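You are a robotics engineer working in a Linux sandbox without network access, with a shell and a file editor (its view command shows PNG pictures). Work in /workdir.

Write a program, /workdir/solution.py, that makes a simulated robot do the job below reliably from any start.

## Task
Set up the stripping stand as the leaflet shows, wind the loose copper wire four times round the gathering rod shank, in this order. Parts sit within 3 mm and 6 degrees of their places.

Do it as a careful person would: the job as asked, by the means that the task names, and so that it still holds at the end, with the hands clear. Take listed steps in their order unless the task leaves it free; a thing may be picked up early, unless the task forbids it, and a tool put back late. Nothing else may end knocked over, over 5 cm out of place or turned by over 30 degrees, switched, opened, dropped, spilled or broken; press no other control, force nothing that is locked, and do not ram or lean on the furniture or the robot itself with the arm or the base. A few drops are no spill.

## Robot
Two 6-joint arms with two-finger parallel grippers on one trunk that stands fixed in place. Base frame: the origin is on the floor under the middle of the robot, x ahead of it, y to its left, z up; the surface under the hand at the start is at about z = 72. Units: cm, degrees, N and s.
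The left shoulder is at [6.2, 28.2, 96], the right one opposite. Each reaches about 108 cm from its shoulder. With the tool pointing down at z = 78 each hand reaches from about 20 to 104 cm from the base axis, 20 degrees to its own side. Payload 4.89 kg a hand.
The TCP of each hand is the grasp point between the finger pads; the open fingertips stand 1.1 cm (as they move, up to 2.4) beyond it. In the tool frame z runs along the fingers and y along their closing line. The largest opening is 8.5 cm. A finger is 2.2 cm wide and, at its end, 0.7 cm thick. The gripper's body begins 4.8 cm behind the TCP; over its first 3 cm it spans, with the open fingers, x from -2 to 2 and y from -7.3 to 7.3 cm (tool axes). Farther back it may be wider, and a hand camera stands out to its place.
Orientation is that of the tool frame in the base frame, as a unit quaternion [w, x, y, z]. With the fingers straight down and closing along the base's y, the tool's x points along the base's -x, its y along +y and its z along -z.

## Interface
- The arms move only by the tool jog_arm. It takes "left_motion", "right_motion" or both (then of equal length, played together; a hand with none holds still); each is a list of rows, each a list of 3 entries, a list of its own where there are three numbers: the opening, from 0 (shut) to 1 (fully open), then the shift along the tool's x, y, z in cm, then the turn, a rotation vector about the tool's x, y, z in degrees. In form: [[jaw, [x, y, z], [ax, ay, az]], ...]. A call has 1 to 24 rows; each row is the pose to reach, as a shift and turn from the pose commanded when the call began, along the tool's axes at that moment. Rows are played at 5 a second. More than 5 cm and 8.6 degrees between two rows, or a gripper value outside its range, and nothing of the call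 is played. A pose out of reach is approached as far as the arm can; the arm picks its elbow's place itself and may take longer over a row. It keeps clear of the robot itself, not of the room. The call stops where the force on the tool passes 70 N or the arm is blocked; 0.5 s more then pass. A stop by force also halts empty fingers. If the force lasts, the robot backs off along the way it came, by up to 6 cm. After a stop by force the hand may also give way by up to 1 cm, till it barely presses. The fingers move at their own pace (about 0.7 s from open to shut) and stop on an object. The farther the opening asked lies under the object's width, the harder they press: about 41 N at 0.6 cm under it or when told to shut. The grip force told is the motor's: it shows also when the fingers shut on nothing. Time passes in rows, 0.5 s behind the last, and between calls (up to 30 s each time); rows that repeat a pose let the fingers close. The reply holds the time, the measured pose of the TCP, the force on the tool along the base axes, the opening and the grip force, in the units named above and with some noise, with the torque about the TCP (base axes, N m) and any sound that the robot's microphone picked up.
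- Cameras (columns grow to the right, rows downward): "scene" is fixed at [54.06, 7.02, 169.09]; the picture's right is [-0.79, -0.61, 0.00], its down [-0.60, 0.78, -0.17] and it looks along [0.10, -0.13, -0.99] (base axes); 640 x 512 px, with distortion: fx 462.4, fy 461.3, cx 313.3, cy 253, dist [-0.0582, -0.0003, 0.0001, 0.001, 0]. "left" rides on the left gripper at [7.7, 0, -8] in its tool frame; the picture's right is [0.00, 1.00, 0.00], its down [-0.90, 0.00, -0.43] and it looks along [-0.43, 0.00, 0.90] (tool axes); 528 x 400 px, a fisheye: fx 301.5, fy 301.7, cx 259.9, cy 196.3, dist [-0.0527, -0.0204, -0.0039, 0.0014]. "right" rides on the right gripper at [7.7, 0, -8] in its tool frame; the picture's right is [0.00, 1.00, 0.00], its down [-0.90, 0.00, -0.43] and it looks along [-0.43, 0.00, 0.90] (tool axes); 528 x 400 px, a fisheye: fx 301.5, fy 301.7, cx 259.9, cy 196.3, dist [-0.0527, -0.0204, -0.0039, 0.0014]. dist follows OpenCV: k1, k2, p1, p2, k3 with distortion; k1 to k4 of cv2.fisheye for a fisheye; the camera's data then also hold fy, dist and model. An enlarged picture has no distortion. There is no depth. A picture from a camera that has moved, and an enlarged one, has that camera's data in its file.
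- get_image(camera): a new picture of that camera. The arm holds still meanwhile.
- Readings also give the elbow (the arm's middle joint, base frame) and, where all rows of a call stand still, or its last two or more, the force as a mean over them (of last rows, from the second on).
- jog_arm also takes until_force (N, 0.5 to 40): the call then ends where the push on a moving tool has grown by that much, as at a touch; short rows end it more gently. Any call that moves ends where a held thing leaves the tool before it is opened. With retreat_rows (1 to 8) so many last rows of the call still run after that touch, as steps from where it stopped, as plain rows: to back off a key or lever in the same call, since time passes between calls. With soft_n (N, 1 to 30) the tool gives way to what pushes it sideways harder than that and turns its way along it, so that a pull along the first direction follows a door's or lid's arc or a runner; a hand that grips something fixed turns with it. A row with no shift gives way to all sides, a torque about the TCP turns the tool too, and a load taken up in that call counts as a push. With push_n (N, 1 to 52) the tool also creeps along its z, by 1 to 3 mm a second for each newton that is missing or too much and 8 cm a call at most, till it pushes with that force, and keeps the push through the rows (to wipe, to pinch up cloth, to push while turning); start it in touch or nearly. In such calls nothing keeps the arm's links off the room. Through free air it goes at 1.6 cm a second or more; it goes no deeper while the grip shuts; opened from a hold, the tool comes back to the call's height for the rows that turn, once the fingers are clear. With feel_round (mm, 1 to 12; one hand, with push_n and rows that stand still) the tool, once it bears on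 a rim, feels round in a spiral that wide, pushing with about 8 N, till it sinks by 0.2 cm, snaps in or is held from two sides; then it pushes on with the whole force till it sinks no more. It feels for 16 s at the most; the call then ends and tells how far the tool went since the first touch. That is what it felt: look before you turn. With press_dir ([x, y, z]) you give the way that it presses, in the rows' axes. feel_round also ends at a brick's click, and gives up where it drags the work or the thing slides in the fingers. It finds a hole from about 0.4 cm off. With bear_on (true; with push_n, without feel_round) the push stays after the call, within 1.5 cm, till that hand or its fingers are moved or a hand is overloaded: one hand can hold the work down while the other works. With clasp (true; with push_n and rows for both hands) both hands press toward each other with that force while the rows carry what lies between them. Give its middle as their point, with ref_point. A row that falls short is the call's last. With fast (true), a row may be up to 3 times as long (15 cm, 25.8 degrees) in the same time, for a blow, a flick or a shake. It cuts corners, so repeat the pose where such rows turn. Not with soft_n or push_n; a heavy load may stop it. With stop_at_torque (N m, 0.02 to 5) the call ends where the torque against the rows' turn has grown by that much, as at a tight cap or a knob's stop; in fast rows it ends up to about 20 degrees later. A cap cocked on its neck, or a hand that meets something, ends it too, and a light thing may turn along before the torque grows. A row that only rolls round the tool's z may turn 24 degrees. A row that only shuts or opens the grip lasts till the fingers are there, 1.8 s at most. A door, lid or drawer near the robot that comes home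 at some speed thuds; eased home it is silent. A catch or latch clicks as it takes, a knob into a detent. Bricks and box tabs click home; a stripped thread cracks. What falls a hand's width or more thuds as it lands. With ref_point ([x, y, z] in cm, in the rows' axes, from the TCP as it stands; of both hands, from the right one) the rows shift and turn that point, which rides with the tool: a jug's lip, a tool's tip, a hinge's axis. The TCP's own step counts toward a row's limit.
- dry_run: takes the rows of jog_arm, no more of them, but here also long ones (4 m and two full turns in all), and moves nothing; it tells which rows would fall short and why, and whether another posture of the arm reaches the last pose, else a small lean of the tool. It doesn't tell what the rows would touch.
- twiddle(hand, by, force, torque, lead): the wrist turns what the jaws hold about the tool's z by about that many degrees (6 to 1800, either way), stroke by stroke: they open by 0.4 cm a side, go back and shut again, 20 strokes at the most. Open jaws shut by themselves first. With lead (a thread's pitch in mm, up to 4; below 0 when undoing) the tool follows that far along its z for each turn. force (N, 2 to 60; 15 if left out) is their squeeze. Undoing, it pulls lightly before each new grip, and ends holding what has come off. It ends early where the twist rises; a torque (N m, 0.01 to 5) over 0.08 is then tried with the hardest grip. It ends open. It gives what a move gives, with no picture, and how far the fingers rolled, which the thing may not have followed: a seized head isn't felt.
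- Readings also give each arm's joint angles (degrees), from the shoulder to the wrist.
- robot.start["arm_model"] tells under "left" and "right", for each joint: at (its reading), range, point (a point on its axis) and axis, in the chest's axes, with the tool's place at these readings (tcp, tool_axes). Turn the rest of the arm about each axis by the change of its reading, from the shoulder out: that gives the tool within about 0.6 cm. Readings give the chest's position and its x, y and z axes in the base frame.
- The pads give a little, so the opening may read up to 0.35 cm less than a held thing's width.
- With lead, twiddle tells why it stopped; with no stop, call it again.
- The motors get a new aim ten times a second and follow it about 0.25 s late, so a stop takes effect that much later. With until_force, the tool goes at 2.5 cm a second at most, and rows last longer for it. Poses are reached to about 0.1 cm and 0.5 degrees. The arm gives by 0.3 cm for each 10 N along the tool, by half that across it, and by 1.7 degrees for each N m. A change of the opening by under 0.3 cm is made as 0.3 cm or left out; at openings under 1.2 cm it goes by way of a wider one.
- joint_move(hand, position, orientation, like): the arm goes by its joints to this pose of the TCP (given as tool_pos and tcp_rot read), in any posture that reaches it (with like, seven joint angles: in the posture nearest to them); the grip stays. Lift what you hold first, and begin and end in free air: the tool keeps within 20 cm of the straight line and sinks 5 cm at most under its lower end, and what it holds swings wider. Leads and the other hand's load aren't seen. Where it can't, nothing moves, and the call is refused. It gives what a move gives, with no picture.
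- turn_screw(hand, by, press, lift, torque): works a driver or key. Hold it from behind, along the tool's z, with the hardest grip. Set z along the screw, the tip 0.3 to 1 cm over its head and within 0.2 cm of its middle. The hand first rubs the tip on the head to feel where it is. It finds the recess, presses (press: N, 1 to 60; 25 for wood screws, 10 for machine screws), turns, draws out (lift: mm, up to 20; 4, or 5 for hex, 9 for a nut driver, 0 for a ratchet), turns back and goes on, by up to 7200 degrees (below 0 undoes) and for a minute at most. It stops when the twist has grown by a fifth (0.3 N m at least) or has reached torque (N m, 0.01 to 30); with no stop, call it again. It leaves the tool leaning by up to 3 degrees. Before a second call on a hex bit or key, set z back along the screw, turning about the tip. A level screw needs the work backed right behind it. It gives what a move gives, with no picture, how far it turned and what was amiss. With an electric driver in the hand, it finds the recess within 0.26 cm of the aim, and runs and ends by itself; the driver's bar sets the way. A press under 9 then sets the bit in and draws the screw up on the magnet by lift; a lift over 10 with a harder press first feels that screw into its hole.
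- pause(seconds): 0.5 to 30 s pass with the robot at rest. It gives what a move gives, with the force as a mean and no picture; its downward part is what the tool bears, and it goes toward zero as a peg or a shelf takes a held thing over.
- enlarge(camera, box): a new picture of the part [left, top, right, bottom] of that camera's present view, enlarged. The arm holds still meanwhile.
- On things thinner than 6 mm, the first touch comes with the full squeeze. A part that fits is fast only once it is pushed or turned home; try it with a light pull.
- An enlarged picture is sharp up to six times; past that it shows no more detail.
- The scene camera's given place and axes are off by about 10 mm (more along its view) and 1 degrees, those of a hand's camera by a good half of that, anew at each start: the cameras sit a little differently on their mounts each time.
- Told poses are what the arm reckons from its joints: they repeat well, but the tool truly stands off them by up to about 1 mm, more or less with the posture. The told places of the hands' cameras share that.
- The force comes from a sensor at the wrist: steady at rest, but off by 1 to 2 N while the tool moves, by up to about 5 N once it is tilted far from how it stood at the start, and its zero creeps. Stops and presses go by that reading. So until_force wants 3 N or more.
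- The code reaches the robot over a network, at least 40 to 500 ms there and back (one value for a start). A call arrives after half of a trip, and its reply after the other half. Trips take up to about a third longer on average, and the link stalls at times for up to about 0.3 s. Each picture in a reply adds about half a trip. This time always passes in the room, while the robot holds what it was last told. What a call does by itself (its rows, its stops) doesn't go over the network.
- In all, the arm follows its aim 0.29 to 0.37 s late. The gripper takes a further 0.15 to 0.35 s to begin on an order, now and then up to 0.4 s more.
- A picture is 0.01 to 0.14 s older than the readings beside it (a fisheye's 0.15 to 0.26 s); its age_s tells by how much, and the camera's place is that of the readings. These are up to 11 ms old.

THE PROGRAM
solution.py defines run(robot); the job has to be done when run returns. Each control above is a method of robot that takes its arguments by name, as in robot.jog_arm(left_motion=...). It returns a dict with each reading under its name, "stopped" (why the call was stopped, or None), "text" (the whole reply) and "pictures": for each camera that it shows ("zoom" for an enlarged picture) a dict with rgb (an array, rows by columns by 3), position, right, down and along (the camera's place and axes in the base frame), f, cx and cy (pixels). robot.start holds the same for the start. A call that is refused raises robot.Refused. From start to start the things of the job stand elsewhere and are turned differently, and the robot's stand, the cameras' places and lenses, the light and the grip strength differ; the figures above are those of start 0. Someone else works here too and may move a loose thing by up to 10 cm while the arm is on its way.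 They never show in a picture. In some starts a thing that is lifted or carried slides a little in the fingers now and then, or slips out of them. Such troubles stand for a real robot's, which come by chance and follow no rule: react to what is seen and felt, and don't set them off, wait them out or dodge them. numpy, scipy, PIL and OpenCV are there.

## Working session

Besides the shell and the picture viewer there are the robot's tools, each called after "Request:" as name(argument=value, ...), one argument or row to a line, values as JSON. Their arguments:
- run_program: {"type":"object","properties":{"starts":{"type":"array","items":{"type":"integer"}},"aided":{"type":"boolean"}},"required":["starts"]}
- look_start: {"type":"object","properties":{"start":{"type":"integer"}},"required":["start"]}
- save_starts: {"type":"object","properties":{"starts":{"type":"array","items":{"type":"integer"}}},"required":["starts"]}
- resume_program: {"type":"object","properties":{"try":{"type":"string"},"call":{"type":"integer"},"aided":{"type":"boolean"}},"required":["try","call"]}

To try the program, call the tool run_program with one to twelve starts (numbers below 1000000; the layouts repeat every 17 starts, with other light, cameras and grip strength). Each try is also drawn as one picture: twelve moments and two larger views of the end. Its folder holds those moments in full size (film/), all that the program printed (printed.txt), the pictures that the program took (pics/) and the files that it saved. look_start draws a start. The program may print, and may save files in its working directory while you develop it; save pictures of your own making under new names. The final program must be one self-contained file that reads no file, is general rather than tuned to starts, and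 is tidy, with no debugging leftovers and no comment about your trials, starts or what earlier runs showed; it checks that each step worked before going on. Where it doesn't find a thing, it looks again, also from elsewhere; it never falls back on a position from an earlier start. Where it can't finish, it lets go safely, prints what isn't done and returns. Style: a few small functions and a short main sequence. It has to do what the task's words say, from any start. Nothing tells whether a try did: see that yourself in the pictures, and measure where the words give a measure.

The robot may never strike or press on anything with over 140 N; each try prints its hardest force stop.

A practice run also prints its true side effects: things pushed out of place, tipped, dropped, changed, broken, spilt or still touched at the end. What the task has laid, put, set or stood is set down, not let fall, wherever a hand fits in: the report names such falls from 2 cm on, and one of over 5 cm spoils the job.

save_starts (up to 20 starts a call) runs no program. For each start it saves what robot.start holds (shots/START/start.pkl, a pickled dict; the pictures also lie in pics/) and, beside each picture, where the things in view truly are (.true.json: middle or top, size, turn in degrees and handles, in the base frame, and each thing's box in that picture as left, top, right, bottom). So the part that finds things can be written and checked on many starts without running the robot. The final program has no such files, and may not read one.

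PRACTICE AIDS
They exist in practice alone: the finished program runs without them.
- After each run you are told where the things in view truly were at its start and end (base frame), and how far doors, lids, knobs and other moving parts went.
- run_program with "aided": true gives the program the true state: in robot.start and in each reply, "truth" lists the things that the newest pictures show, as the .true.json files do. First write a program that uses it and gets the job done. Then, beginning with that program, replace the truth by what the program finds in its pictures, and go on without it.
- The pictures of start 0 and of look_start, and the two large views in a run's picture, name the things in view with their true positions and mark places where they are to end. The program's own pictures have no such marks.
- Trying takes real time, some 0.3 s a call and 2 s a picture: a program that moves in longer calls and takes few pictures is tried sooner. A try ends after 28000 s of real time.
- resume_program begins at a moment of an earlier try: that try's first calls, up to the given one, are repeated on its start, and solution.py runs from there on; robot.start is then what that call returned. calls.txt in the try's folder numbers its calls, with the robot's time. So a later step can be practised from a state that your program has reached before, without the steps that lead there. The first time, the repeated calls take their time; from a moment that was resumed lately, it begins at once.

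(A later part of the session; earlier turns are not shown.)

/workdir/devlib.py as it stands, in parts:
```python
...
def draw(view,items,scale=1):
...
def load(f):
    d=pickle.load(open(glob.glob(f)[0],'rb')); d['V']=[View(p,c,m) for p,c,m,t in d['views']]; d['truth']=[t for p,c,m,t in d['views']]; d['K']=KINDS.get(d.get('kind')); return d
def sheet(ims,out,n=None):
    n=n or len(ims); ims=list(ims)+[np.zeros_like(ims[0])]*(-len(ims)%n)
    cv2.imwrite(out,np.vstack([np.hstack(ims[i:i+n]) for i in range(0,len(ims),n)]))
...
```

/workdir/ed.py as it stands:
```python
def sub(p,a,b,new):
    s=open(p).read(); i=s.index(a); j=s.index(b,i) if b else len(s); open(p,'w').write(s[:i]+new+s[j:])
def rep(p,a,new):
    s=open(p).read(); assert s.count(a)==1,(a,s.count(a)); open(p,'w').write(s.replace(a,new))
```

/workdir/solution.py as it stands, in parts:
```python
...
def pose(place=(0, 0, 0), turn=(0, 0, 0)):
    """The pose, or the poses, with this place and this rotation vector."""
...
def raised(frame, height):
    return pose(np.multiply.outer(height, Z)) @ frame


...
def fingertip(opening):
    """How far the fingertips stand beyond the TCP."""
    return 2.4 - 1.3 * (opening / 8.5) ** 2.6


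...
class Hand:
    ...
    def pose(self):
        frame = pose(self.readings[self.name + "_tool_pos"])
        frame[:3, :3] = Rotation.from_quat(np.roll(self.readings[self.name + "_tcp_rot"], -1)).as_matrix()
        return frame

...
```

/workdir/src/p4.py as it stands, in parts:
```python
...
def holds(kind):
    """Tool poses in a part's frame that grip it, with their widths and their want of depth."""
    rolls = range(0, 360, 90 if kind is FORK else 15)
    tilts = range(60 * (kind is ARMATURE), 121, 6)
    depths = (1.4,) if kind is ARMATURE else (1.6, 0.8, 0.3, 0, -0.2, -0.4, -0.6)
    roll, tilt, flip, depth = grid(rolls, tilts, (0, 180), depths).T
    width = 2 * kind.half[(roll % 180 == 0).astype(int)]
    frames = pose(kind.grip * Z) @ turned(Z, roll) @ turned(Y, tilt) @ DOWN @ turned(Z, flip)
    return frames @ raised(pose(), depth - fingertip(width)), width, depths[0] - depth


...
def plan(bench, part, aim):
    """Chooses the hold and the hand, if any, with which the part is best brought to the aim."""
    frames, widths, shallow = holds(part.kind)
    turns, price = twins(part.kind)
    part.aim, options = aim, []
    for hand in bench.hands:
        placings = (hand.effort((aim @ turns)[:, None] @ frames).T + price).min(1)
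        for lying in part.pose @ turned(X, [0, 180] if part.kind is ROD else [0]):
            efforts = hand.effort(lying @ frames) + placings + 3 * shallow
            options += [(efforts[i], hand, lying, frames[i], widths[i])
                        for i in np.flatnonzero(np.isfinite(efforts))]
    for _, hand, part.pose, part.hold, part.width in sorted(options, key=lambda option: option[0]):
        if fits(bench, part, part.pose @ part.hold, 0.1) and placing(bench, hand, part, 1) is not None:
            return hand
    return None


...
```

Request:
run_program(
  starts=[17,18,19,20,22,23,24,28],
  aided=true,
)

```text
start 17: the program ran to its end; ended at 362 s after 164 calls; force stops 0; side effects: none; picture: runs/026_start17/film.png
truly, at the start (base frame, cm): stand fork middle [70.8, -25.5, 77.2], turned -56.0 degrees; stand fork middle [73.6, -29.6, 77.2], turned -56.0 degrees; gathering rod middle [86.5, 11.1, 80.5], turned -105.0 degrees; scorched armature middle [70.3, 22.6, 73.8], turned -63.0 degrees; loose copper wire middle [68.3, 22.3, 73.4]; gathering rod shank top [86.5, 11.1, 80.5], turned 180.0 degrees; slotted block middle [72.2, -27.6, 73.1], turned -56.0 degrees; rod block middle [86.5, 11.1, 73.4], turned -105.0 degrees
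truly, at the end (base frame, cm): stand fork middle [77.3, 0.8, 77.0], turned 90.0 degrees; stand fork middle [77.3, -10.9, 77.0], turned -90.0 degrees; gathering rod middle [68.8, -4.0, 80.6], turned -124.0 degrees; scorched armature middle [77.3, -4.5, 79.6], turned -90.0 degrees; loose copper wire middle [75.6, -3.8, 78.7]; gathering rod shank top [68.8, -4.0, 80.6], turned -23.0 degrees; slotted block middle [72.2, -27.5, 73.1], turned -56.0 degrees
[164|362] end real 365s pictures 60

start 18: the program ran to its end; ended at 377 s after 160 calls; force stops 0; side effects: none; picture: runs/026_start18/film.png
truly, at the start (base frame, cm): stand fork middle [68.5, -27.3, 77.2], turned -68.0 degrees; stand fork middle [70.4, -31.9, 77.2], turned -68.0 degrees; gathering rod middle [80.2, 9.3, 80.5], turned -95.0 degrees; scorched armature middle [62.6, 14.3, 73.8], turned -107.0 degrees; loose copper wire middle [61.0, 15.5, 73.4]; gathering rod shank top [80.2, 9.3, 80.5], turned -95.0 degrees; slotted block middle [69.4, -29.6, 73.1], turned -68.0 degrees; rod block middle [80.2, 9.3, 73.4], turned -95.0 degrees
truly, at the end (base frame, cm): stand fork middle [72.3, -4.2, 77.0], turned 90.0 degrees; stand fork middle [72.3, -15.9, 77.0], turned -90.0 degrees; gathering rod middle [63.8, -9.0, 80.5], turned -113.0 degrees; scorched armature middle [72.2, -9.5, 79.6], turned -90.0 degrees; loose copper wire middle [70.5, -8.9, 78.6]; gathering rod shank top [63.8, -9.0, 80.5], turned 79.0 degrees; slotted block middle [69.4, -29.6, 73.1], turned -68.0 degrees
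[71|172]    ! stopped in row 1 (right hand): it sank and bears again, or is held from two sides; the commanded pose is now t []
[71|172]    push: stopped in row 1 (right hand): it sank and bears again, or is held from two sides; the commanded pose is now the measured one time_s: 180.1 |
[160|377] end real 378s pictures 56

start 19: the program ran to its end; ended at 352 s after 160 calls; force stops 0; side effects: none; picture: runs/026_start19/film.png
truly, at the start (base frame, cm): stand fork middle [84.4, -24.7, 77.2], turned -95.0 degrees; stand fork middle [84.0, -29.7, 77.2], turned -95.0 degrees; gathering rod middle [87.3, 14.4, 80.5], turned -124.0 degrees; scorched armature middle [64.5, 16.3, 73.8], turned -102.0 degrees; loose copper wire middle [62.8, 17.4, 73.4]; gathering rod shank top [87.3, 14.4, 80.5], turned -104.0 degrees; rod block middle [87.3, 14.4, 73.4], turned -124.0 degrees; slotted block middle [84.2, -27.2, 73.1], turned -95.0 degrees
truly, at the end (base frame, cm): stand fork middle [77.3, 0.8, 77.0], turned -90.0 degrees; stand fork middle [77.3, -10.8, 77.0], turned -90.0 degrees; gathering rod middle [68.8, -4.0, 80.6], turned -143.0 degrees; scorched armature middle [77.3, -4.4, 79.6], turned -90.0 degrees; loose copper wire middle [75.6, -3.8, 78.7]; gathering rod shank top [68.8, -4.0, 80.6], turned 128.0 degrees
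[42|102]    ! stopped in row 1 (right hand): it sank and bears again, or is held from two sides; the commanded pose is now t []
[42|102]    push: stopped in row 1 (right hand): it sank and bears again, or is held from two sides; the commanded pose is now the measured one time_s: 112.0 |
[48|117]    ! stopped in row 1 (right hand): it sank and bears again, or is held from two sides; the commanded pose is now t []
[48|117]    push: stopped in row 1 (right hand): it sank and bears again, or is held from two sides; the commanded pose is now the measured one time_s: 122.6 |
[160|352] end real 357s pictures 56

start 20: the program ran to its end; ended at 348 s after 153 calls; force stops 0; side effects: none; picture: runs/026_start20/film.png
truly, at the start (base frame, cm): stand fork middle [80.0, -14.1, 77.2], turned -106.0 degrees; stand fork middle [78.7, -18.9, 77.2], turned -106.0 degrees; gathering rod middle [82.1, 26.4, 80.5], turned -122.0 degrees; scorched armature middle [61.7, 23.1, 73.8], turned -179.0 degrees; loose copper wire middle [62.4, 25.0, 73.4]; gathering rod shank top [82.1, 26.4, 80.5], turned -117.0 degrees; slotted block middle [79.4, -16.5, 73.1], turned -106.0 degrees
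truly, at the end (base frame, cm): stand fork middle [72.3, 10.8, 77.0], turned -90.0 degrees; stand fork middle [72.3, -0.8, 77.0], turned -90.0 degrees; gathering rod middle [63.8, 6.0, 80.5], turned -143.0 degrees; scorched armature middle [72.3, 5.5, 79.6], turned -90.0 degrees; loose copper wire middle [70.6, 6.1, 78.6]; gathering rod shank top [63.8, 6.0, 80.5], turned 74.0 degrees
[153|348] end real 346s pictures 54

start 22: the program ran to its end; ended at 355 s after 154 calls; force stops 0; side effects: none; picture: runs/026_start22/film.png
truly, at the start (base frame, cm): stand fork middle [85.5, -19.1, 77.2], turned -87.0 degrees; stand fork middle [85.7, -24.1, 77.2], turned -87.0 degrees; gathering rod middle [83.8, 24.7, 80.5], turned -76.0 degrees; scorched armature middle [90.9, 6.4, 73.8], turned -138.0 degrees; loose copper wire middle [90.1, 8.3, 73.4]; gathering rod shank top [83.8, 24.7, 80.5], turned 0.0 degrees; slotted block middle [85.6, -21.6, 73.1], turned -87.0 degrees; rod block middle [83.8, 24.7, 73.4], turned -76.0 degrees
truly, at the end (base frame, cm): stand fork middle [77.3, 5.8, 77.0], turned -90.0 degrees; stand fork middle [77.3, -5.9, 77.0], turned -90.0 degrees; gathering rod middle [68.8, 1.0, 80.5], turned -98.0 degrees; scorched armature middle [77.3, 0.4, 79.6], turned -91.0 degrees; loose copper wire middle [75.5, 1.0, 78.6]; gathering rod shank top [68.8, 1.0, 80.5], turned 95.0 degrees
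[42|105]    ! stopped in row 1 (right hand): it sank and bears again, or is held from two sides; the commanded pose is now t []
[42|105]    push: stopped in row 1 (right hand): it sank and bears again, or is held from two sides; the commanded pose is now the measured one time_s: 114.8 |
[154|354] end real 358s pictures 54

start 23: the program ran to its end; ended at 369 s after 157 calls; force stops 0; side effects: none; picture: runs/026_start23/film.png
truly, at the start (base frame, cm): stand fork middle [59.1, -19.2, 77.2], turned -58.0 degrees; stand fork middle [61.7, -23.4, 77.2], turned -58.0 degrees; gathering rod middle [83.2, 17.9, 80.5], turned -80.0 degrees; scorched armature middle [67.5, 17.2, 73.8], turned 21.0 degrees; loose copper wire middle [67.5, 17.5, 73.9]; gathering rod shank top [83.2, 17.9, 80.5], turned -76.0 degrees; slotted block middle [60.4, -21.3, 73.1], turned -58.0 degrees; leaflet middle [104.7, -9.5, 85.3], turned -71.0 degrees
truly, at the end (base frame, cm): stand fork middle [77.3, 5.8, 77.0], turned 90.0 degrees; stand fork middle [77.3, -5.9, 77.0], turned -90.0 degrees; gathering rod middle [68.8, 1.0, 80.5], turned -104.0 degrees; scorched armature middle [77.3, 0.5, 79.6], turned -90.0 degrees; loose copper wire middle [77.2, 0.5, 79.4]; gathering rod shank top [68.8, 1.0, 80.5], turned 124.0 degrees; slotted block middle [60.3, -21.3, 73.1], turned -58.0 degrees
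[69|163]    push: None time_s: 181.7 | left_tool_pos: [78.66, 10.07, 98.72] | left_tcp_rot: [0.185, 0.709, 0.651, -0.201] | left_wrist_force: [-0.4, 0.6, -0.8]
[157|369] end real 397s pictures 56

start 24: the program ran to its end; ended at 393 s after 154 calls; force stops 0; side effects: none; picture: runs/026_start24/film.png
truly, at the start (base frame, cm): stand fork middle [90.2, -19.3, 77.2], turned -125.0 degrees; stand fork middle [87.4, -23.4, 77.2], turned -125.0 degrees; gathering rod middle [94.4, 17.6, 80.5], turned -108.0 degrees; scorched armature middle [72.9, 25.2, 73.8], turned -119.0 degrees; loose copper wire middle [71.6, 26.7, 73.4]; gathering rod shank top [94.4, 17.6, 80.5], turned 180.0 degrees; slotted block middle [88.8, -21.4, 73.1], turned -125.0 degrees
truly, at the end (base frame, cm): stand fork middle [82.3, -5.9, 77.0], turned -90.0 degrees; stand fork middle [82.3, 5.8, 77.0], turned -90.0 degrees; gathering rod middle [73.8, 1.0, 80.5], turned -123.0 degrees; scorched armature middle [82.3, 0.5, 79.6], turned -90.0 degrees; loose copper wire middle [80.6, 1.1, 78.6]; gathering rod shank top [73.8, 1.0, 80.5], turned -71.0 degrees
[41|115]    ! stopped in row 1 (right hand): it sank and bears again, or is held from two sides; the commanded pose is now t []
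[41|115]    push: stopped in row 1 (right hand): it sank and bears again, or is held from two sides; the commanded pose is now the measured one time_s: 120.7 |
[154|393] end real 374s pictures 54

start 28: the program ran to its end; ended at 386 s after 157 calls; force stops 0; side effects: none; picture: runs/026_start28/film.png
truly, at the start (base frame, cm): stand fork middle [75.4, -22.7, 77.2], turned -101.0 degrees; stand fork middle [74.5, -27.6, 77.2], turned -101.0 degrees; gathering rod middle [95.1, 20.4, 80.5], turned -88.0 degrees; scorched armature middle [74.5, 11.9, 73.8], turned 48.0 degrees; loose copper wire middle [72.4, 10.3, 73.6]; gathering rod shank top [95.1, 20.4, 80.5], turned -88.0 degrees; slotted block middle [75.0, -25.2, 73.1], turned -101.0 degrees; rod block middle [95.1, 20.4, 73.4], turned -88.0 degrees
truly, at the end (base frame, cm): stand fork middle [87.3, 0.8, 77.0], turned -90.0 degrees; stand fork middle [87.3, -10.9, 77.0], turned -90.0 degrees; gathering rod middle [78.8, -4.0, 80.5], turned -104.0 degrees; scorched armature middle [87.2, -4.5, 79.6], turned -91.0 degrees; loose copper wire middle [87.3, -1.9, 79.1]; gathering rod shank top [78.8, -4.0, 80.5], turned 90.0 degrees; slotted block middle [75.2, -25.4, 73.1], turned -105.0 degrees
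[42|110]    ! stopped in row 1 (right hand): it sank and bears again, or is held from two sides; the commanded pose is now t []
[42|110]    push: stopped in row 1 (right hand): it sank and bears again, or is held from two sides; the commanded pose is now the measured one time_s: 115.2 |
[157|386] end real 393s pictures 54
```

```bash
cd /workdir && for s in 18 19 22 23 24 28; do echo "--- $s"; grep -B4 -A2 "push:" runs/026_start$s/log.txt | grep -v '  !' | cut -c1-190; done; grep -h Trouble runs/026_*/printed.txt
```

```text
--- 18
[68|168]   fit14 fork [0.91 0.96] moved [ 0.03 -0.07  0.13] [0.  0.2 0. ] err [-0.11 -0.13  0.07] true yaw -90.0 tilt 0
[68|168]   fit15 fork [0.91 0.96] moved [ 0.04 -0.07  0.14] [0.  0.4 0. ] err [-0.1  -0.12  0.08] true yaw -90.0 tilt 0
[70|172]   feel right short 2.99 [-0.3, 0.3, 0.2] 0.81
[71|172]    push: stopped in row 1 (right hand): it sank and bears again, or is held from two sides; the commanded pose is now the measured one time_s: 180.1 | left_tool_pos: [73.55, -0.03, 
[79|199]   fit16 fork [0.84 0.85] moved [-0.06 -0.   -0.1 ] [-0.5  0.  -1.1] err [-0.18 -0.07 -0.1 ] true yaw -90.0 tilt 0
[79|199] ===== seat rod
--- 19
[39|99]   fit7 fork [0.85 0.91] moved [0.04 0.04 0.19] [ 2. -0.  0.] err [ 0.06 -0.08  0.16] true yaw -85.0 tilt 1
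[39|99]   fit8 fork [0.84 0.92] moved [ 0.06 -0.08  0.21] [ 4.1 -0.   0. ] err [ 0.08 -0.2   0.18] true yaw -85.0 tilt 1
[41|102]   feel right short 3.33 [-0.1, -0.3, 1.0] 2.65
[42|102]    push: stopped in row 1 (right hand): it sank and bears again, or is held from two sides; the commanded pose is now the measured one time_s: 112.0 | left_tool_pos: [59.32, 18.66, 
[45|114]   fit9 fork [0.87 0.94] moved [ 0.02 -0.06 -0.03] [-1.8  0.  -0. ] err [ 0.11 -0.26  0.11] true yaw -88.0 tilt 5
[45|114]   fit10 fork [0.87 0.94] moved [ 0.02  0.01 -0.03] [-2.9  0.  -0. ] err [ 0.1  -0.19  0.11] true yaw -88.0 tilt 5
[47|117]   feel right short 3.19 [-0.5, -0.3, 1.0] 2.6
[48|117]    push: stopped in row 1 (right hand): it sank and bears again, or is held from two sides; the commanded pose is now the measured one time_s: 122.6 | left_tool_pos: [59.32, 18.66, 
[56|140]   fit11 fork [0.84 0.88] moved [ 0.05 -0.01 -0.09] [-0.  -0.6 -0.4] err [ 0.01 -0.   -0.09] true yaw -90.0 tilt 0
[56|140] ===== seat fork
--- 22
[39|101]   fit7 fork [0.88 0.95] moved [ 0.05 -0.06  0.21] [ 1.2 -0.  -0. ] err [ 0.01 -0.05  0.15] true yaw -88.0 tilt 0
[39|101]   fit8 fork [0.88 0.96] moved [ 0.06 -0.12  0.22] [ 2.3 -0.  -0. ] err [ 0.02 -0.11  0.16] true yaw -88.0 tilt 0
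[41|105]   feel right short 2.70 [0.0, 0.0, -1.5] 2.6
[42|105]    push: stopped in row 1 (right hand): it sank and bears again, or is held from two sides; the commanded pose is now the measured one time_s: 114.8 | left_tool_pos: [59.51, 23.71, 
[50|133]   fit9 fork [0.86 0.89] moved [ 0.02  0.01 -0.04] [ 0.2 -0.8 -1.2] err [ 0.05 -0.05 -0.02] true yaw -90.0 tilt 0
[50|133] ===== seat fork
--- 23
[60|148]   feel right short 0.08 [-0.5, -0.4, 0.2] 1.89
[66|159]   fit14 fork [0.87 0.92] moved [-0.06  0.    0.14] [-0.   0.6  0. ] err [-0.05  0.01  0.19] true yaw -90.0 tilt 0
[66|159]   fit15 fork [0.87 0.92] moved [-0.05  0.    0.14] [-0.   0.8  0. ] err [-0.04  0.01  0.2 ] true yaw -90.0 tilt 0
[68|163]   feel right short 3.09 [0.0, 0.0, -0.9] 0.81
[69|163]    push: None time_s: 181.7 | left_tool_pos: [78.66, 10.07, 98.72] | left_tcp_rot: [0.185, 0.709, 0.651, -0.201] | left_wrist_force: [-0.4, 0.6, -0.8] | left_mean force: [-0.4, 0.87
[77|201]   fit16 fork [0.85 0.89] moved [-0.    0.01 -0.12] [-0.5 -0.  -0.2] err [-0.09  0.   -0.13] true yaw -90.0 tilt 0
[77|201] ===== seat rod
--- 24
[38|110]   fit7 fork [0.86 0.96] moved [-0.02 -0.01  0.23] [ 0.3 -0.   0. ] err [-0.06 -0.09  0.13] true yaw -93.0 tilt 0
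[38|110]   fit8 fork [0.86 0.96] moved [-0.01 -0.06  0.23] [ 1. -0.  0.] err [-0.06 -0.13  0.13] true yaw -93.0 tilt 0
[40|115]   feel right short 3.28 [0.0, -0.2, 0.6] 2.65
[41|115]    push: stopped in row 1 (right hand): it sank and bears again, or is held from two sides; the commanded pose is now the measured one time_s: 120.7 | left_tool_pos: [64.44, 23.64, 
[49|141]   fit9 fork [0.87 0.91] moved [ 0.02 -0.03 -0.07] [ 0.1 -0.7 -0.2] err [ 0.04 -0.02 -0.07] true yaw -90.0 tilt 0
[49|141] ===== seat fork
--- 28
[39|105]   fit7 fork [0.92 0.95] moved [-0.04 -0.04  0.1 ] [ 0.9  0.  -0. ] err [-0.08 -0.11  0.1 ] true yaw -86.0 tilt 0
[39|105]   fit8 fork [0.92 0.95] moved [-0.03 -0.09  0.1 ] [ 1.8  0.  -0. ] err [-0.07 -0.15  0.09] true yaw -86.0 tilt 0
[41|110]   feel right short 3.24 [0.2, -0.3, 1.2] 2.62
[42|110]    push: stopped in row 1 (right hand): it sank and bears again, or is held from two sides; the commanded pose is now the measured one time_s: 115.2 | left_tool_pos: [69.48, 18.72, 
[50|135]   fit9 fork [0.86 0.86] moved [ 0.04 -0.02 -0.1 ] [ 0.2 -0.3  0.3] err [-0.03 -0.03 -0.11] true yaw -90.0 tilt 0
[50|135] ===== seat fork
```

```bash
cd /workdir && cat > tw.py <<'E'
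from devlib import *
import sys
ims=[]
for s in (23,28):
    d=load(f'runs/026_start{s}/*wire.pkl')
    ims+=[draw(d['V'][i],[]) for i in (1,2,4,10)]
sheet(ims,'tmp/a.png',4)
E
OMP_NUM_THREADS=1 python3 tw.py
```

```text
(no output)
```

View /workdir/tmp/a.png

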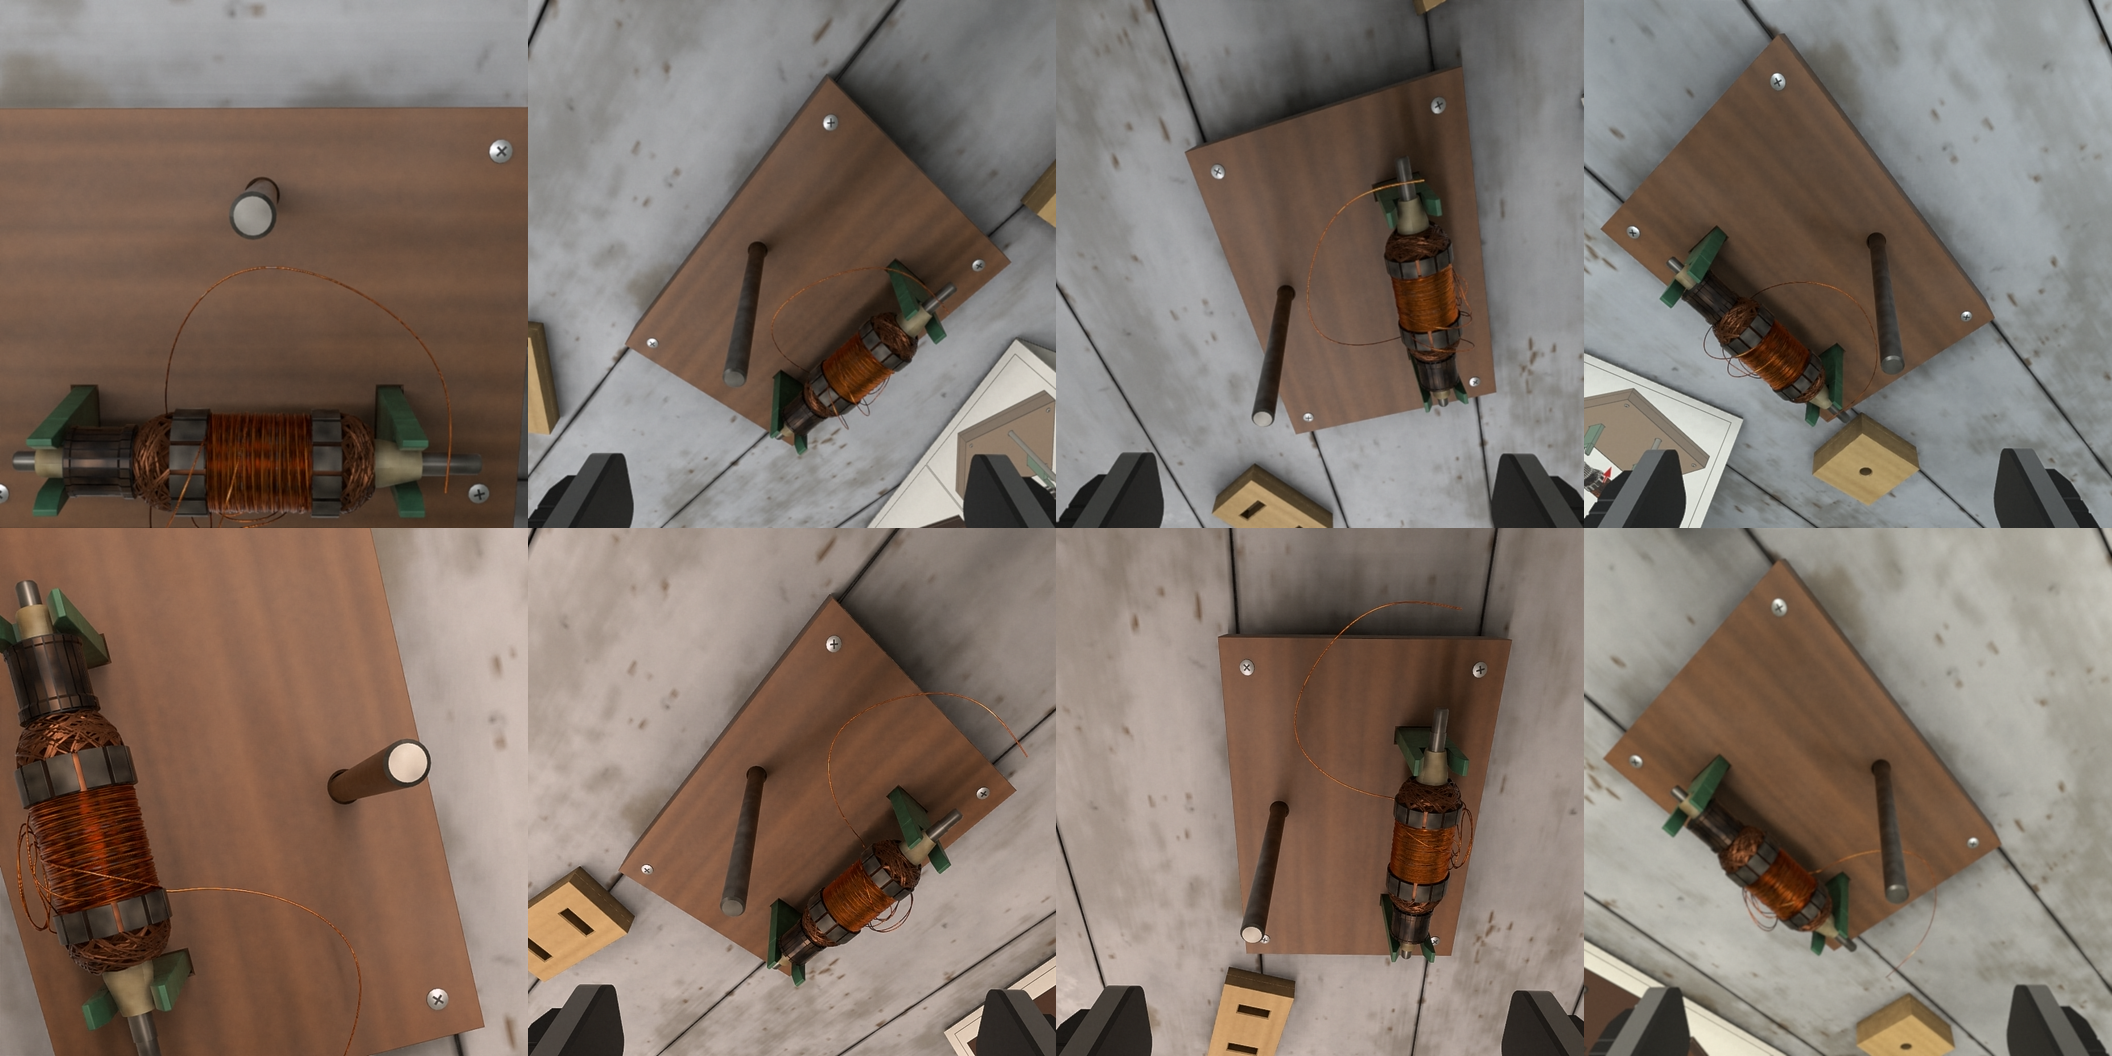

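```bash
cd /workdir && python3 - <<'E'
from ed import *
rep('src/p4.py','''"""Tool poses in a part's frame that grip it, with their widths and their want of depth."""''','''"""Tool poses in a part's frame that grip it, with their widths and how unwelcome each is."""''')
rep('src/p4.py','''    return frames @ raised(pose(), depth - fingertip(width)), width, depths[0] - depth''','''    by_edges = width > 2 * kind.half[1]
    return frames @ raised(pose(), depth - fingertip(width)), width, 3 * (depths[0] - depth) + 4 * by_edges''')
rep('src/p4.py','frames, widths, shallow = holds','frames, widths, drawback = holds')
rep('src/p4.py','placings + 3 * shallow','placings + drawback')
E
ls runs/010_start29 runs/011_start29 | tr '\n' ' '; tail -22 runs/010_start29/solution.py; python3 -c "
import cv2,numpy as np,glob
f=sorted(glob.glob('runs/010_start29/*[0-9].png'))[:10]
print(f)
ims=[cv2.resize(cv2.imread(i),(400,400)) for i in f]
ims+=[ims[0]*0]*(10-len(ims))
cv2.imwrite('tmp/a.png',np.vstack([np.hstack(ims[:5]),np.hstack(ims[5:])]))
"
```

```text
runs/010_start29: calls.txt film film.png pics printed.txt q01.pkl q01.png q03.pkl q03.png q05.pkl q05.png q07.pkl q07.png q09.pkl q09.png q11.pkl q11.png q13.pkl q13.png q15.pkl q15.png q16.pkl q16.png q20.pkl q20.png q21.pkl q21.png scene.pkl scene.png solution.py  runs/011_start29: c0.pkl c0.png c1.pkl c1.png c2.pkl c2.png c3.pkl c3.png calls.txt film film.png pics printed.txt solution.py         b.follow(h, b.path(h, [f(k / 4 + i / 4 / n) for i in range(1, n + 1)]), **({})); st(b, h, (k + 1) / 4)
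        if k % every == every - 1 or k == int(t1 * 4) - 1:
            aim(b, f'{tag}{k:02d}', 'right', rod + [0, 0, 7], 7)
        if np.linalg.norm(b.last[h + '_wrist_force']) > 18: break
def run(robot):
    b = wake(robot)
    h = 'left'
    b.jaw[h] = 0
    rod = at(-5, 1, 0)
    p, R = look_R(np.array([52, -42, 98.]), rod + [0, 0, 12])
    b.jaw['right'] = 1
    b.go('right', p, R); st(b, 'right', p)
    R = down(33)
    b.go(h, rod + [-12.5, 0, 87.2 - 74.8], R, step=1)
    wind(b, h, rod, R, lambda t: 12.5 - 3.2 * max(0, t - 2), lambda t: 84.8, 0, 4.25, 'q')
    b.grip(h, 2)
    p, _ = b.pose(h)
    b.go(h, p + [0, 0, 10], R, step=1.5)
    aim(b, f'q20', 'right', rod + [0, 0, 7], 7)
    b.go(h, [60, 32, 100], down(0))
    aim(b, 'q21', 'scene', rod + [0, 0, 6], 10)
    print([t for t in b.last['truth'] if 'wire' in t['name'] or 'arma' in t['name']])
['runs/010_start29/q01.png', 'runs/010_start29/q03.png', 'runs/010_start29/q05.png', 'runs/010_start29/q07.png', 'runs/010_start29/q09.png', 'runs/010_start29/q11.png', 'runs/010_start29/q13.png', 'runs/010_start29/q15.png', 'runs/010_start29/q16.png', 'runs/010_start29/q20.png']
```

View /workdir/tmp/a.png

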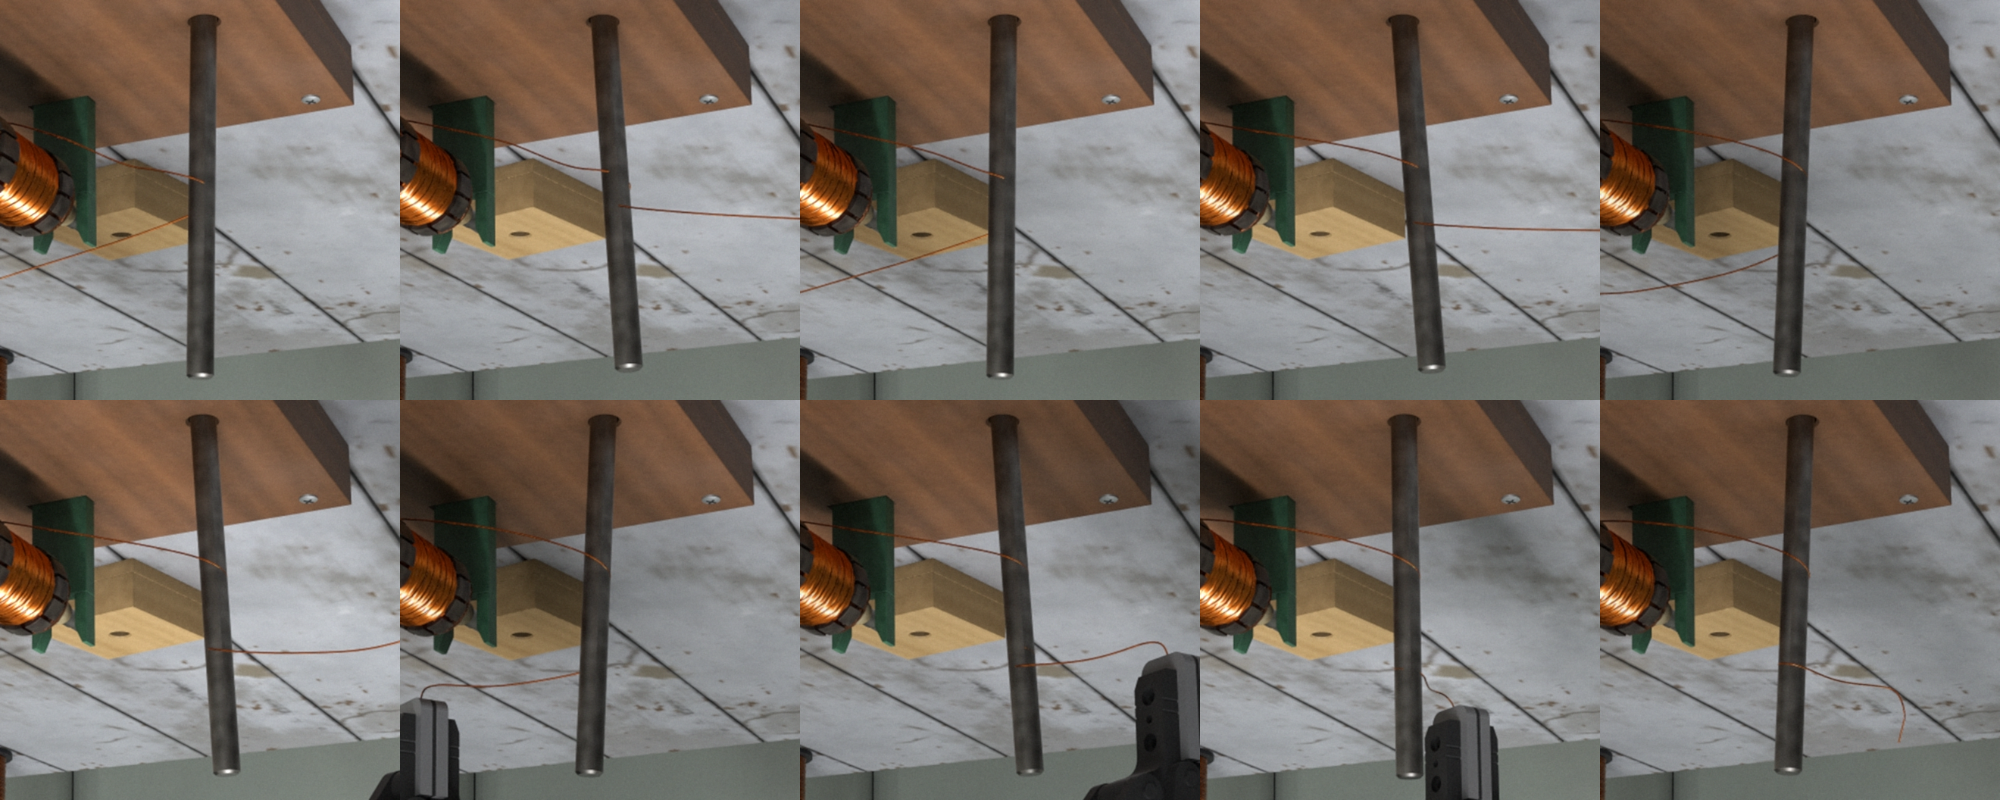

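```bash
cd /workdir && grep -n "by_edges" src/p4.py | head -3; python3 -c "
import cv2,numpy as np,glob
f=sorted(glob.glob('runs/011_start29/c[0-9].png'))
ims=[cv2.resize(cv2.imread(i),(500,500)) for i in f]
cv2.imwrite('tmp/a.png',np.hstack(ims))
"; tail -12 runs/011_start29/solution.py; tail -c 1500 runs/010_start29/printed.txt; echo; tail -16 runs/009_start29/solution.py; tail -22 runs/009_start29/printed.txt | cut -c1-130
```

```text
124:    by_edges = width > 2 * kind.half[1]
125:    return frames @ raised(pose(), depth - fingertip(width)), width, 3 * (depths[0] - depth) + 4 * by_edges
        b.follow(h, b.path(h, [f(k / 4 + i / 4 / n) for i in range(1, n + 1)]), **({})); st(b, h, (k + 1) / 4)
        if k % every == every - 1 or k == int(t1 * 4) - 1:
            aim(b, f'{tag}{k:02d}', 'right', rod + [0, 0, 7], 7)
        if np.linalg.norm(b.last[h + '_wrist_force']) > 18: break
def run(robot):
    b = wake(robot)
    rod = at(-5, 1, 0) + [.4, -.2, 0]
    for i, (h, e) in enumerate([('right', [56, -8, 90.]), ('right', [62, -18, 90.]), ('left', [55, 8, 90.]), ('left', [64, 20, 92.])]):
        if i == 2: b.go('right', [55, -30, 100], down(0))
        p, R = look_R(np.array(e), rod + [0, 0, 9])
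        b.go(h, p, R); st(b, h, p)
        aim(b, f'c{i}', h, rod + [0, 0, 7.5], 3.5)
 133.7 [56.32, 0.93, 87.21] [1.5, -0.7, -0.4] [0.1, 0.06, 0.01] 0.0 21.6  [] 48
1.25 136.3 [68.79, 13.38, 87.24] [-0.4, -2.4, -0.2] [0.04, -0.03, 0.0] 0.0 22.2  [] 55
1.5 138.8 [81.24, 0.99, 87.3] [-3.3, -0.1, -0.6] [0.04, -0.08, 0.01] 0.0 22.0  [] 61
1.75 141.4 [68.76, -11.47, 87.15] [0.0, 2.0, -0.4] [0.03, -0.03, 0.01] 0.0 22.1  [] 68
2.0 143.9 [56.39, 1.0, 87.22] [0.0, -0.5, -0.3] [0.04, -0.15, -0.01] 0.0 21.5  [] 75
2.25 146.5 [68.72, 12.72, 87.19] [0.0, -1.3, -0.4] [-0.06, 0.03, 0.0] 0.0 21.6  [] 83
2.5 149.0 [79.6, 0.89, 87.21] [-0.4, 0.0, -0.7] [0.0, -0.02, 0.01] 0.0 22.1  [] 89
2.75 151.5 [68.74, -9.04, 87.31] [0.0, 0.9, 0.4] [-0.01, -0.03, 0.0] 0.0 21.8  [] 96
3.0 153.8 [59.48, 0.99, 87.22] [-0.2, -0.5, 0.2] [0.05, -0.13, 0.0] 0.0 22.1  [] 102
3.25 156.0 [68.8, 9.38, 87.16] [-0.5, -0.6, -0.2] [-0.03, -0.01, -0.01] 0.0 22.4  [] 109
3.5 158.1 [76.46, 0.93, 87.27] [-0.5, 0.3, -0.5] [-0.02, 0.03, 0.01] 0.0 21.7  [] 115
3.75 160.1 [68.75, -5.87, 87.2] [0.5, 0.6, 0.6] [0.06, 0.02, 0.0] 0.0 21.0  [] 121
4.0 161.8 [62.63, 1.01, 87.3] [0.4, -0.3, -0.2] [0.01, -0.06, 0.0] 0.0 21.6  [] 125
4.25 163.6 [68.76, 6.22, 87.19] [0.0, -0.4, -0.8] [-0.02, 0.06, -0.01] 0.0 21.7  [] 131
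[{'name': 'scorched armature', 'centre': [77.4, 0.3, 79.6], 'size': [15.5, 3.6, 3.6], 'yaw': -89.0, 'tilt': 103, 'foot_top_z': [77.4, 81.8]}, {'name': 'loose copper wire', 'centre': [74.7, 0.9, 80.6], 'corners': [[79.1, 1.8, 79.9], [66.7, 5.0, 86.6], [66.2, 4.1, 85.2], [79.1, -0.5, 79.5]], 'top_z': 86.6}]

    R = down(33)
    r0 = 19.8
    f = lambda t: rod + [(r0 - 3.2 * t) * np.cos(np.pi - 2 * np.pi * t), (r0 - 3.2 * t) * np.sin(np.pi - 2 * np.pi * t), 87.5 - 74.8]
    for k in range(17):
        n = int(np.ceil((r0 - .8 * k) * np.pi / 2 / 2.2))
        b.follow(h, [(f(k / 4 + i / 4 / n), R) for i in range(1, n + 1)]); st(b, h, (k + 1) / 4)
        if k % 2 == 1 or k == 16:
            aim(b, f'q{k:02d}', 'right', rod + [0, 0, 7], 8)
        if np.linalg.norm(b.last['left_wrist_force']) > 15: break
    b.grip(h, 2)
    p, _ = b.pose(h)
    b.go(h, p + [0, 0, 10], R, step=1.5)
    aim(b, f'q20', 'right', rod + [0, 0, 7], 8)
    b.go(h, [60, 32, 100], down(0))
    aim(b, 'q21', 'scene', rod + [0, 0, 6], 10)
    print([t for t in b.last['truth'] if 'wire' in t['name'] or 'arma' in t['name']])
[ 55.57398173 -37.55668148  99.20571673] 130.4 [55.62, -37.6, 99.23] [0.8, -1.1, 3.9] [-0.26, 0.17, 0.02] 8.51 0.1  [] 39
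0.25 134.1 [68.76, 19.92, 87.51] [0.3, -0.3, 0.8] [0.02, 0.04, -0.01] 0.0 22.1  [] 47
0.5 137.5 [86.97, 1.01, 87.49] [-0.4, 0.4, 0.0] [-0.03, 0.04, -0.01] 0.0 21.6  [] 55
0.75 138.7 [86.7, -0.61, 87.51] [-0.9, 0.1, 0.1] [0.0, -0.1, 0.0] 0.0 21.9  [] 58
Traceback (most recent call last):
  File "solution.py", line 152, in run
    b.follow(h, [(f(k / 4 + i / 4 / n), R) for i in range(1, n + 1)]); st(b, h, (k + 1) / 4)
    ~~~~~~~~^^^^^^^^^^^^^^^^^^^^^^^^^^^^^^^^^^^^^^^^^^^^^^^^^^^^^^^^^
  File "solution.py", line 43, in follow
    r = s.call('jog_arm', **{h + '_motion': s.rows(h, poses[i:i + 20])}, **k)
  File "solution.py", line 19, in call
    r = getattr(s.r, name)(**k)
Refused: row 1 steps farther than a row can; nothing moved
```

View /workdir/tmp/a.png

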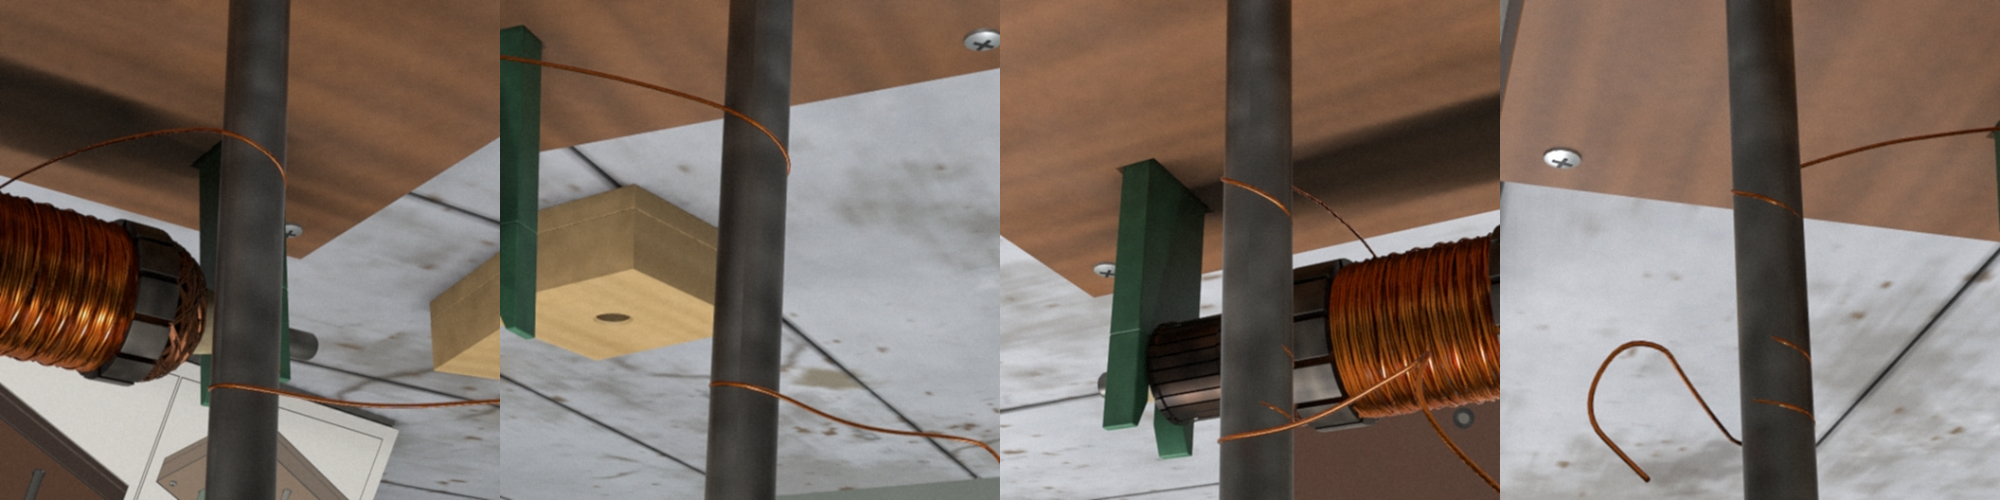

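```bash
cd /workdir; cat > tw.py <<'E'
from devlib import *
import sys
def bank(view, n=12, side=2.3):
    colour = np.log(cv2.GaussianBlur(view.rgb, (0, 0), 0.6) + 6)
    ys, xs = np.mgrid[-8:9, -8:9]
    out=[]
    for a in np.radians(np.arange(n) * 180 / n):
        along, across = xs*np.cos(a)+ys*np.sin(a), ys*np.cos(a)-xs*np.sin(a)
        ks=[np.exp(-along**2/18-(across-o)**2/0.6) for o in (0,-side,side)]
        c,l,r=[cv2.filter2D(colour,-1,np.float32(k/k.sum())) for k in ks]
        out.append((c-l,c-r))
    return np.array(out)
ims=[]
for s,i in ((17,2),(28,4),(20,10)):
    d=load(f'runs/026_start{s}/*wire.pkl'); v=d['V'][i]
    b=bank(v)
    ch=(b@np.float32([1,0,-1])).min(1).max(0); lum=b.mean(-1); lum=np.maximum(lum.min(1),(-lum).min(1)).max(0)
    ims+=[draw(v,[])]+[cv2.cvtColor(np.uint8(np.clip(x/k*255,0,255)),cv2.COLOR_GRAY2BGR) for x,k in ((ch,.2),(lum,.15))]
sheet(ims,'tmp/a.png',3)
E
OMP_NUM_THREADS=1 python3 tw.py
```

```text
(no output)
```

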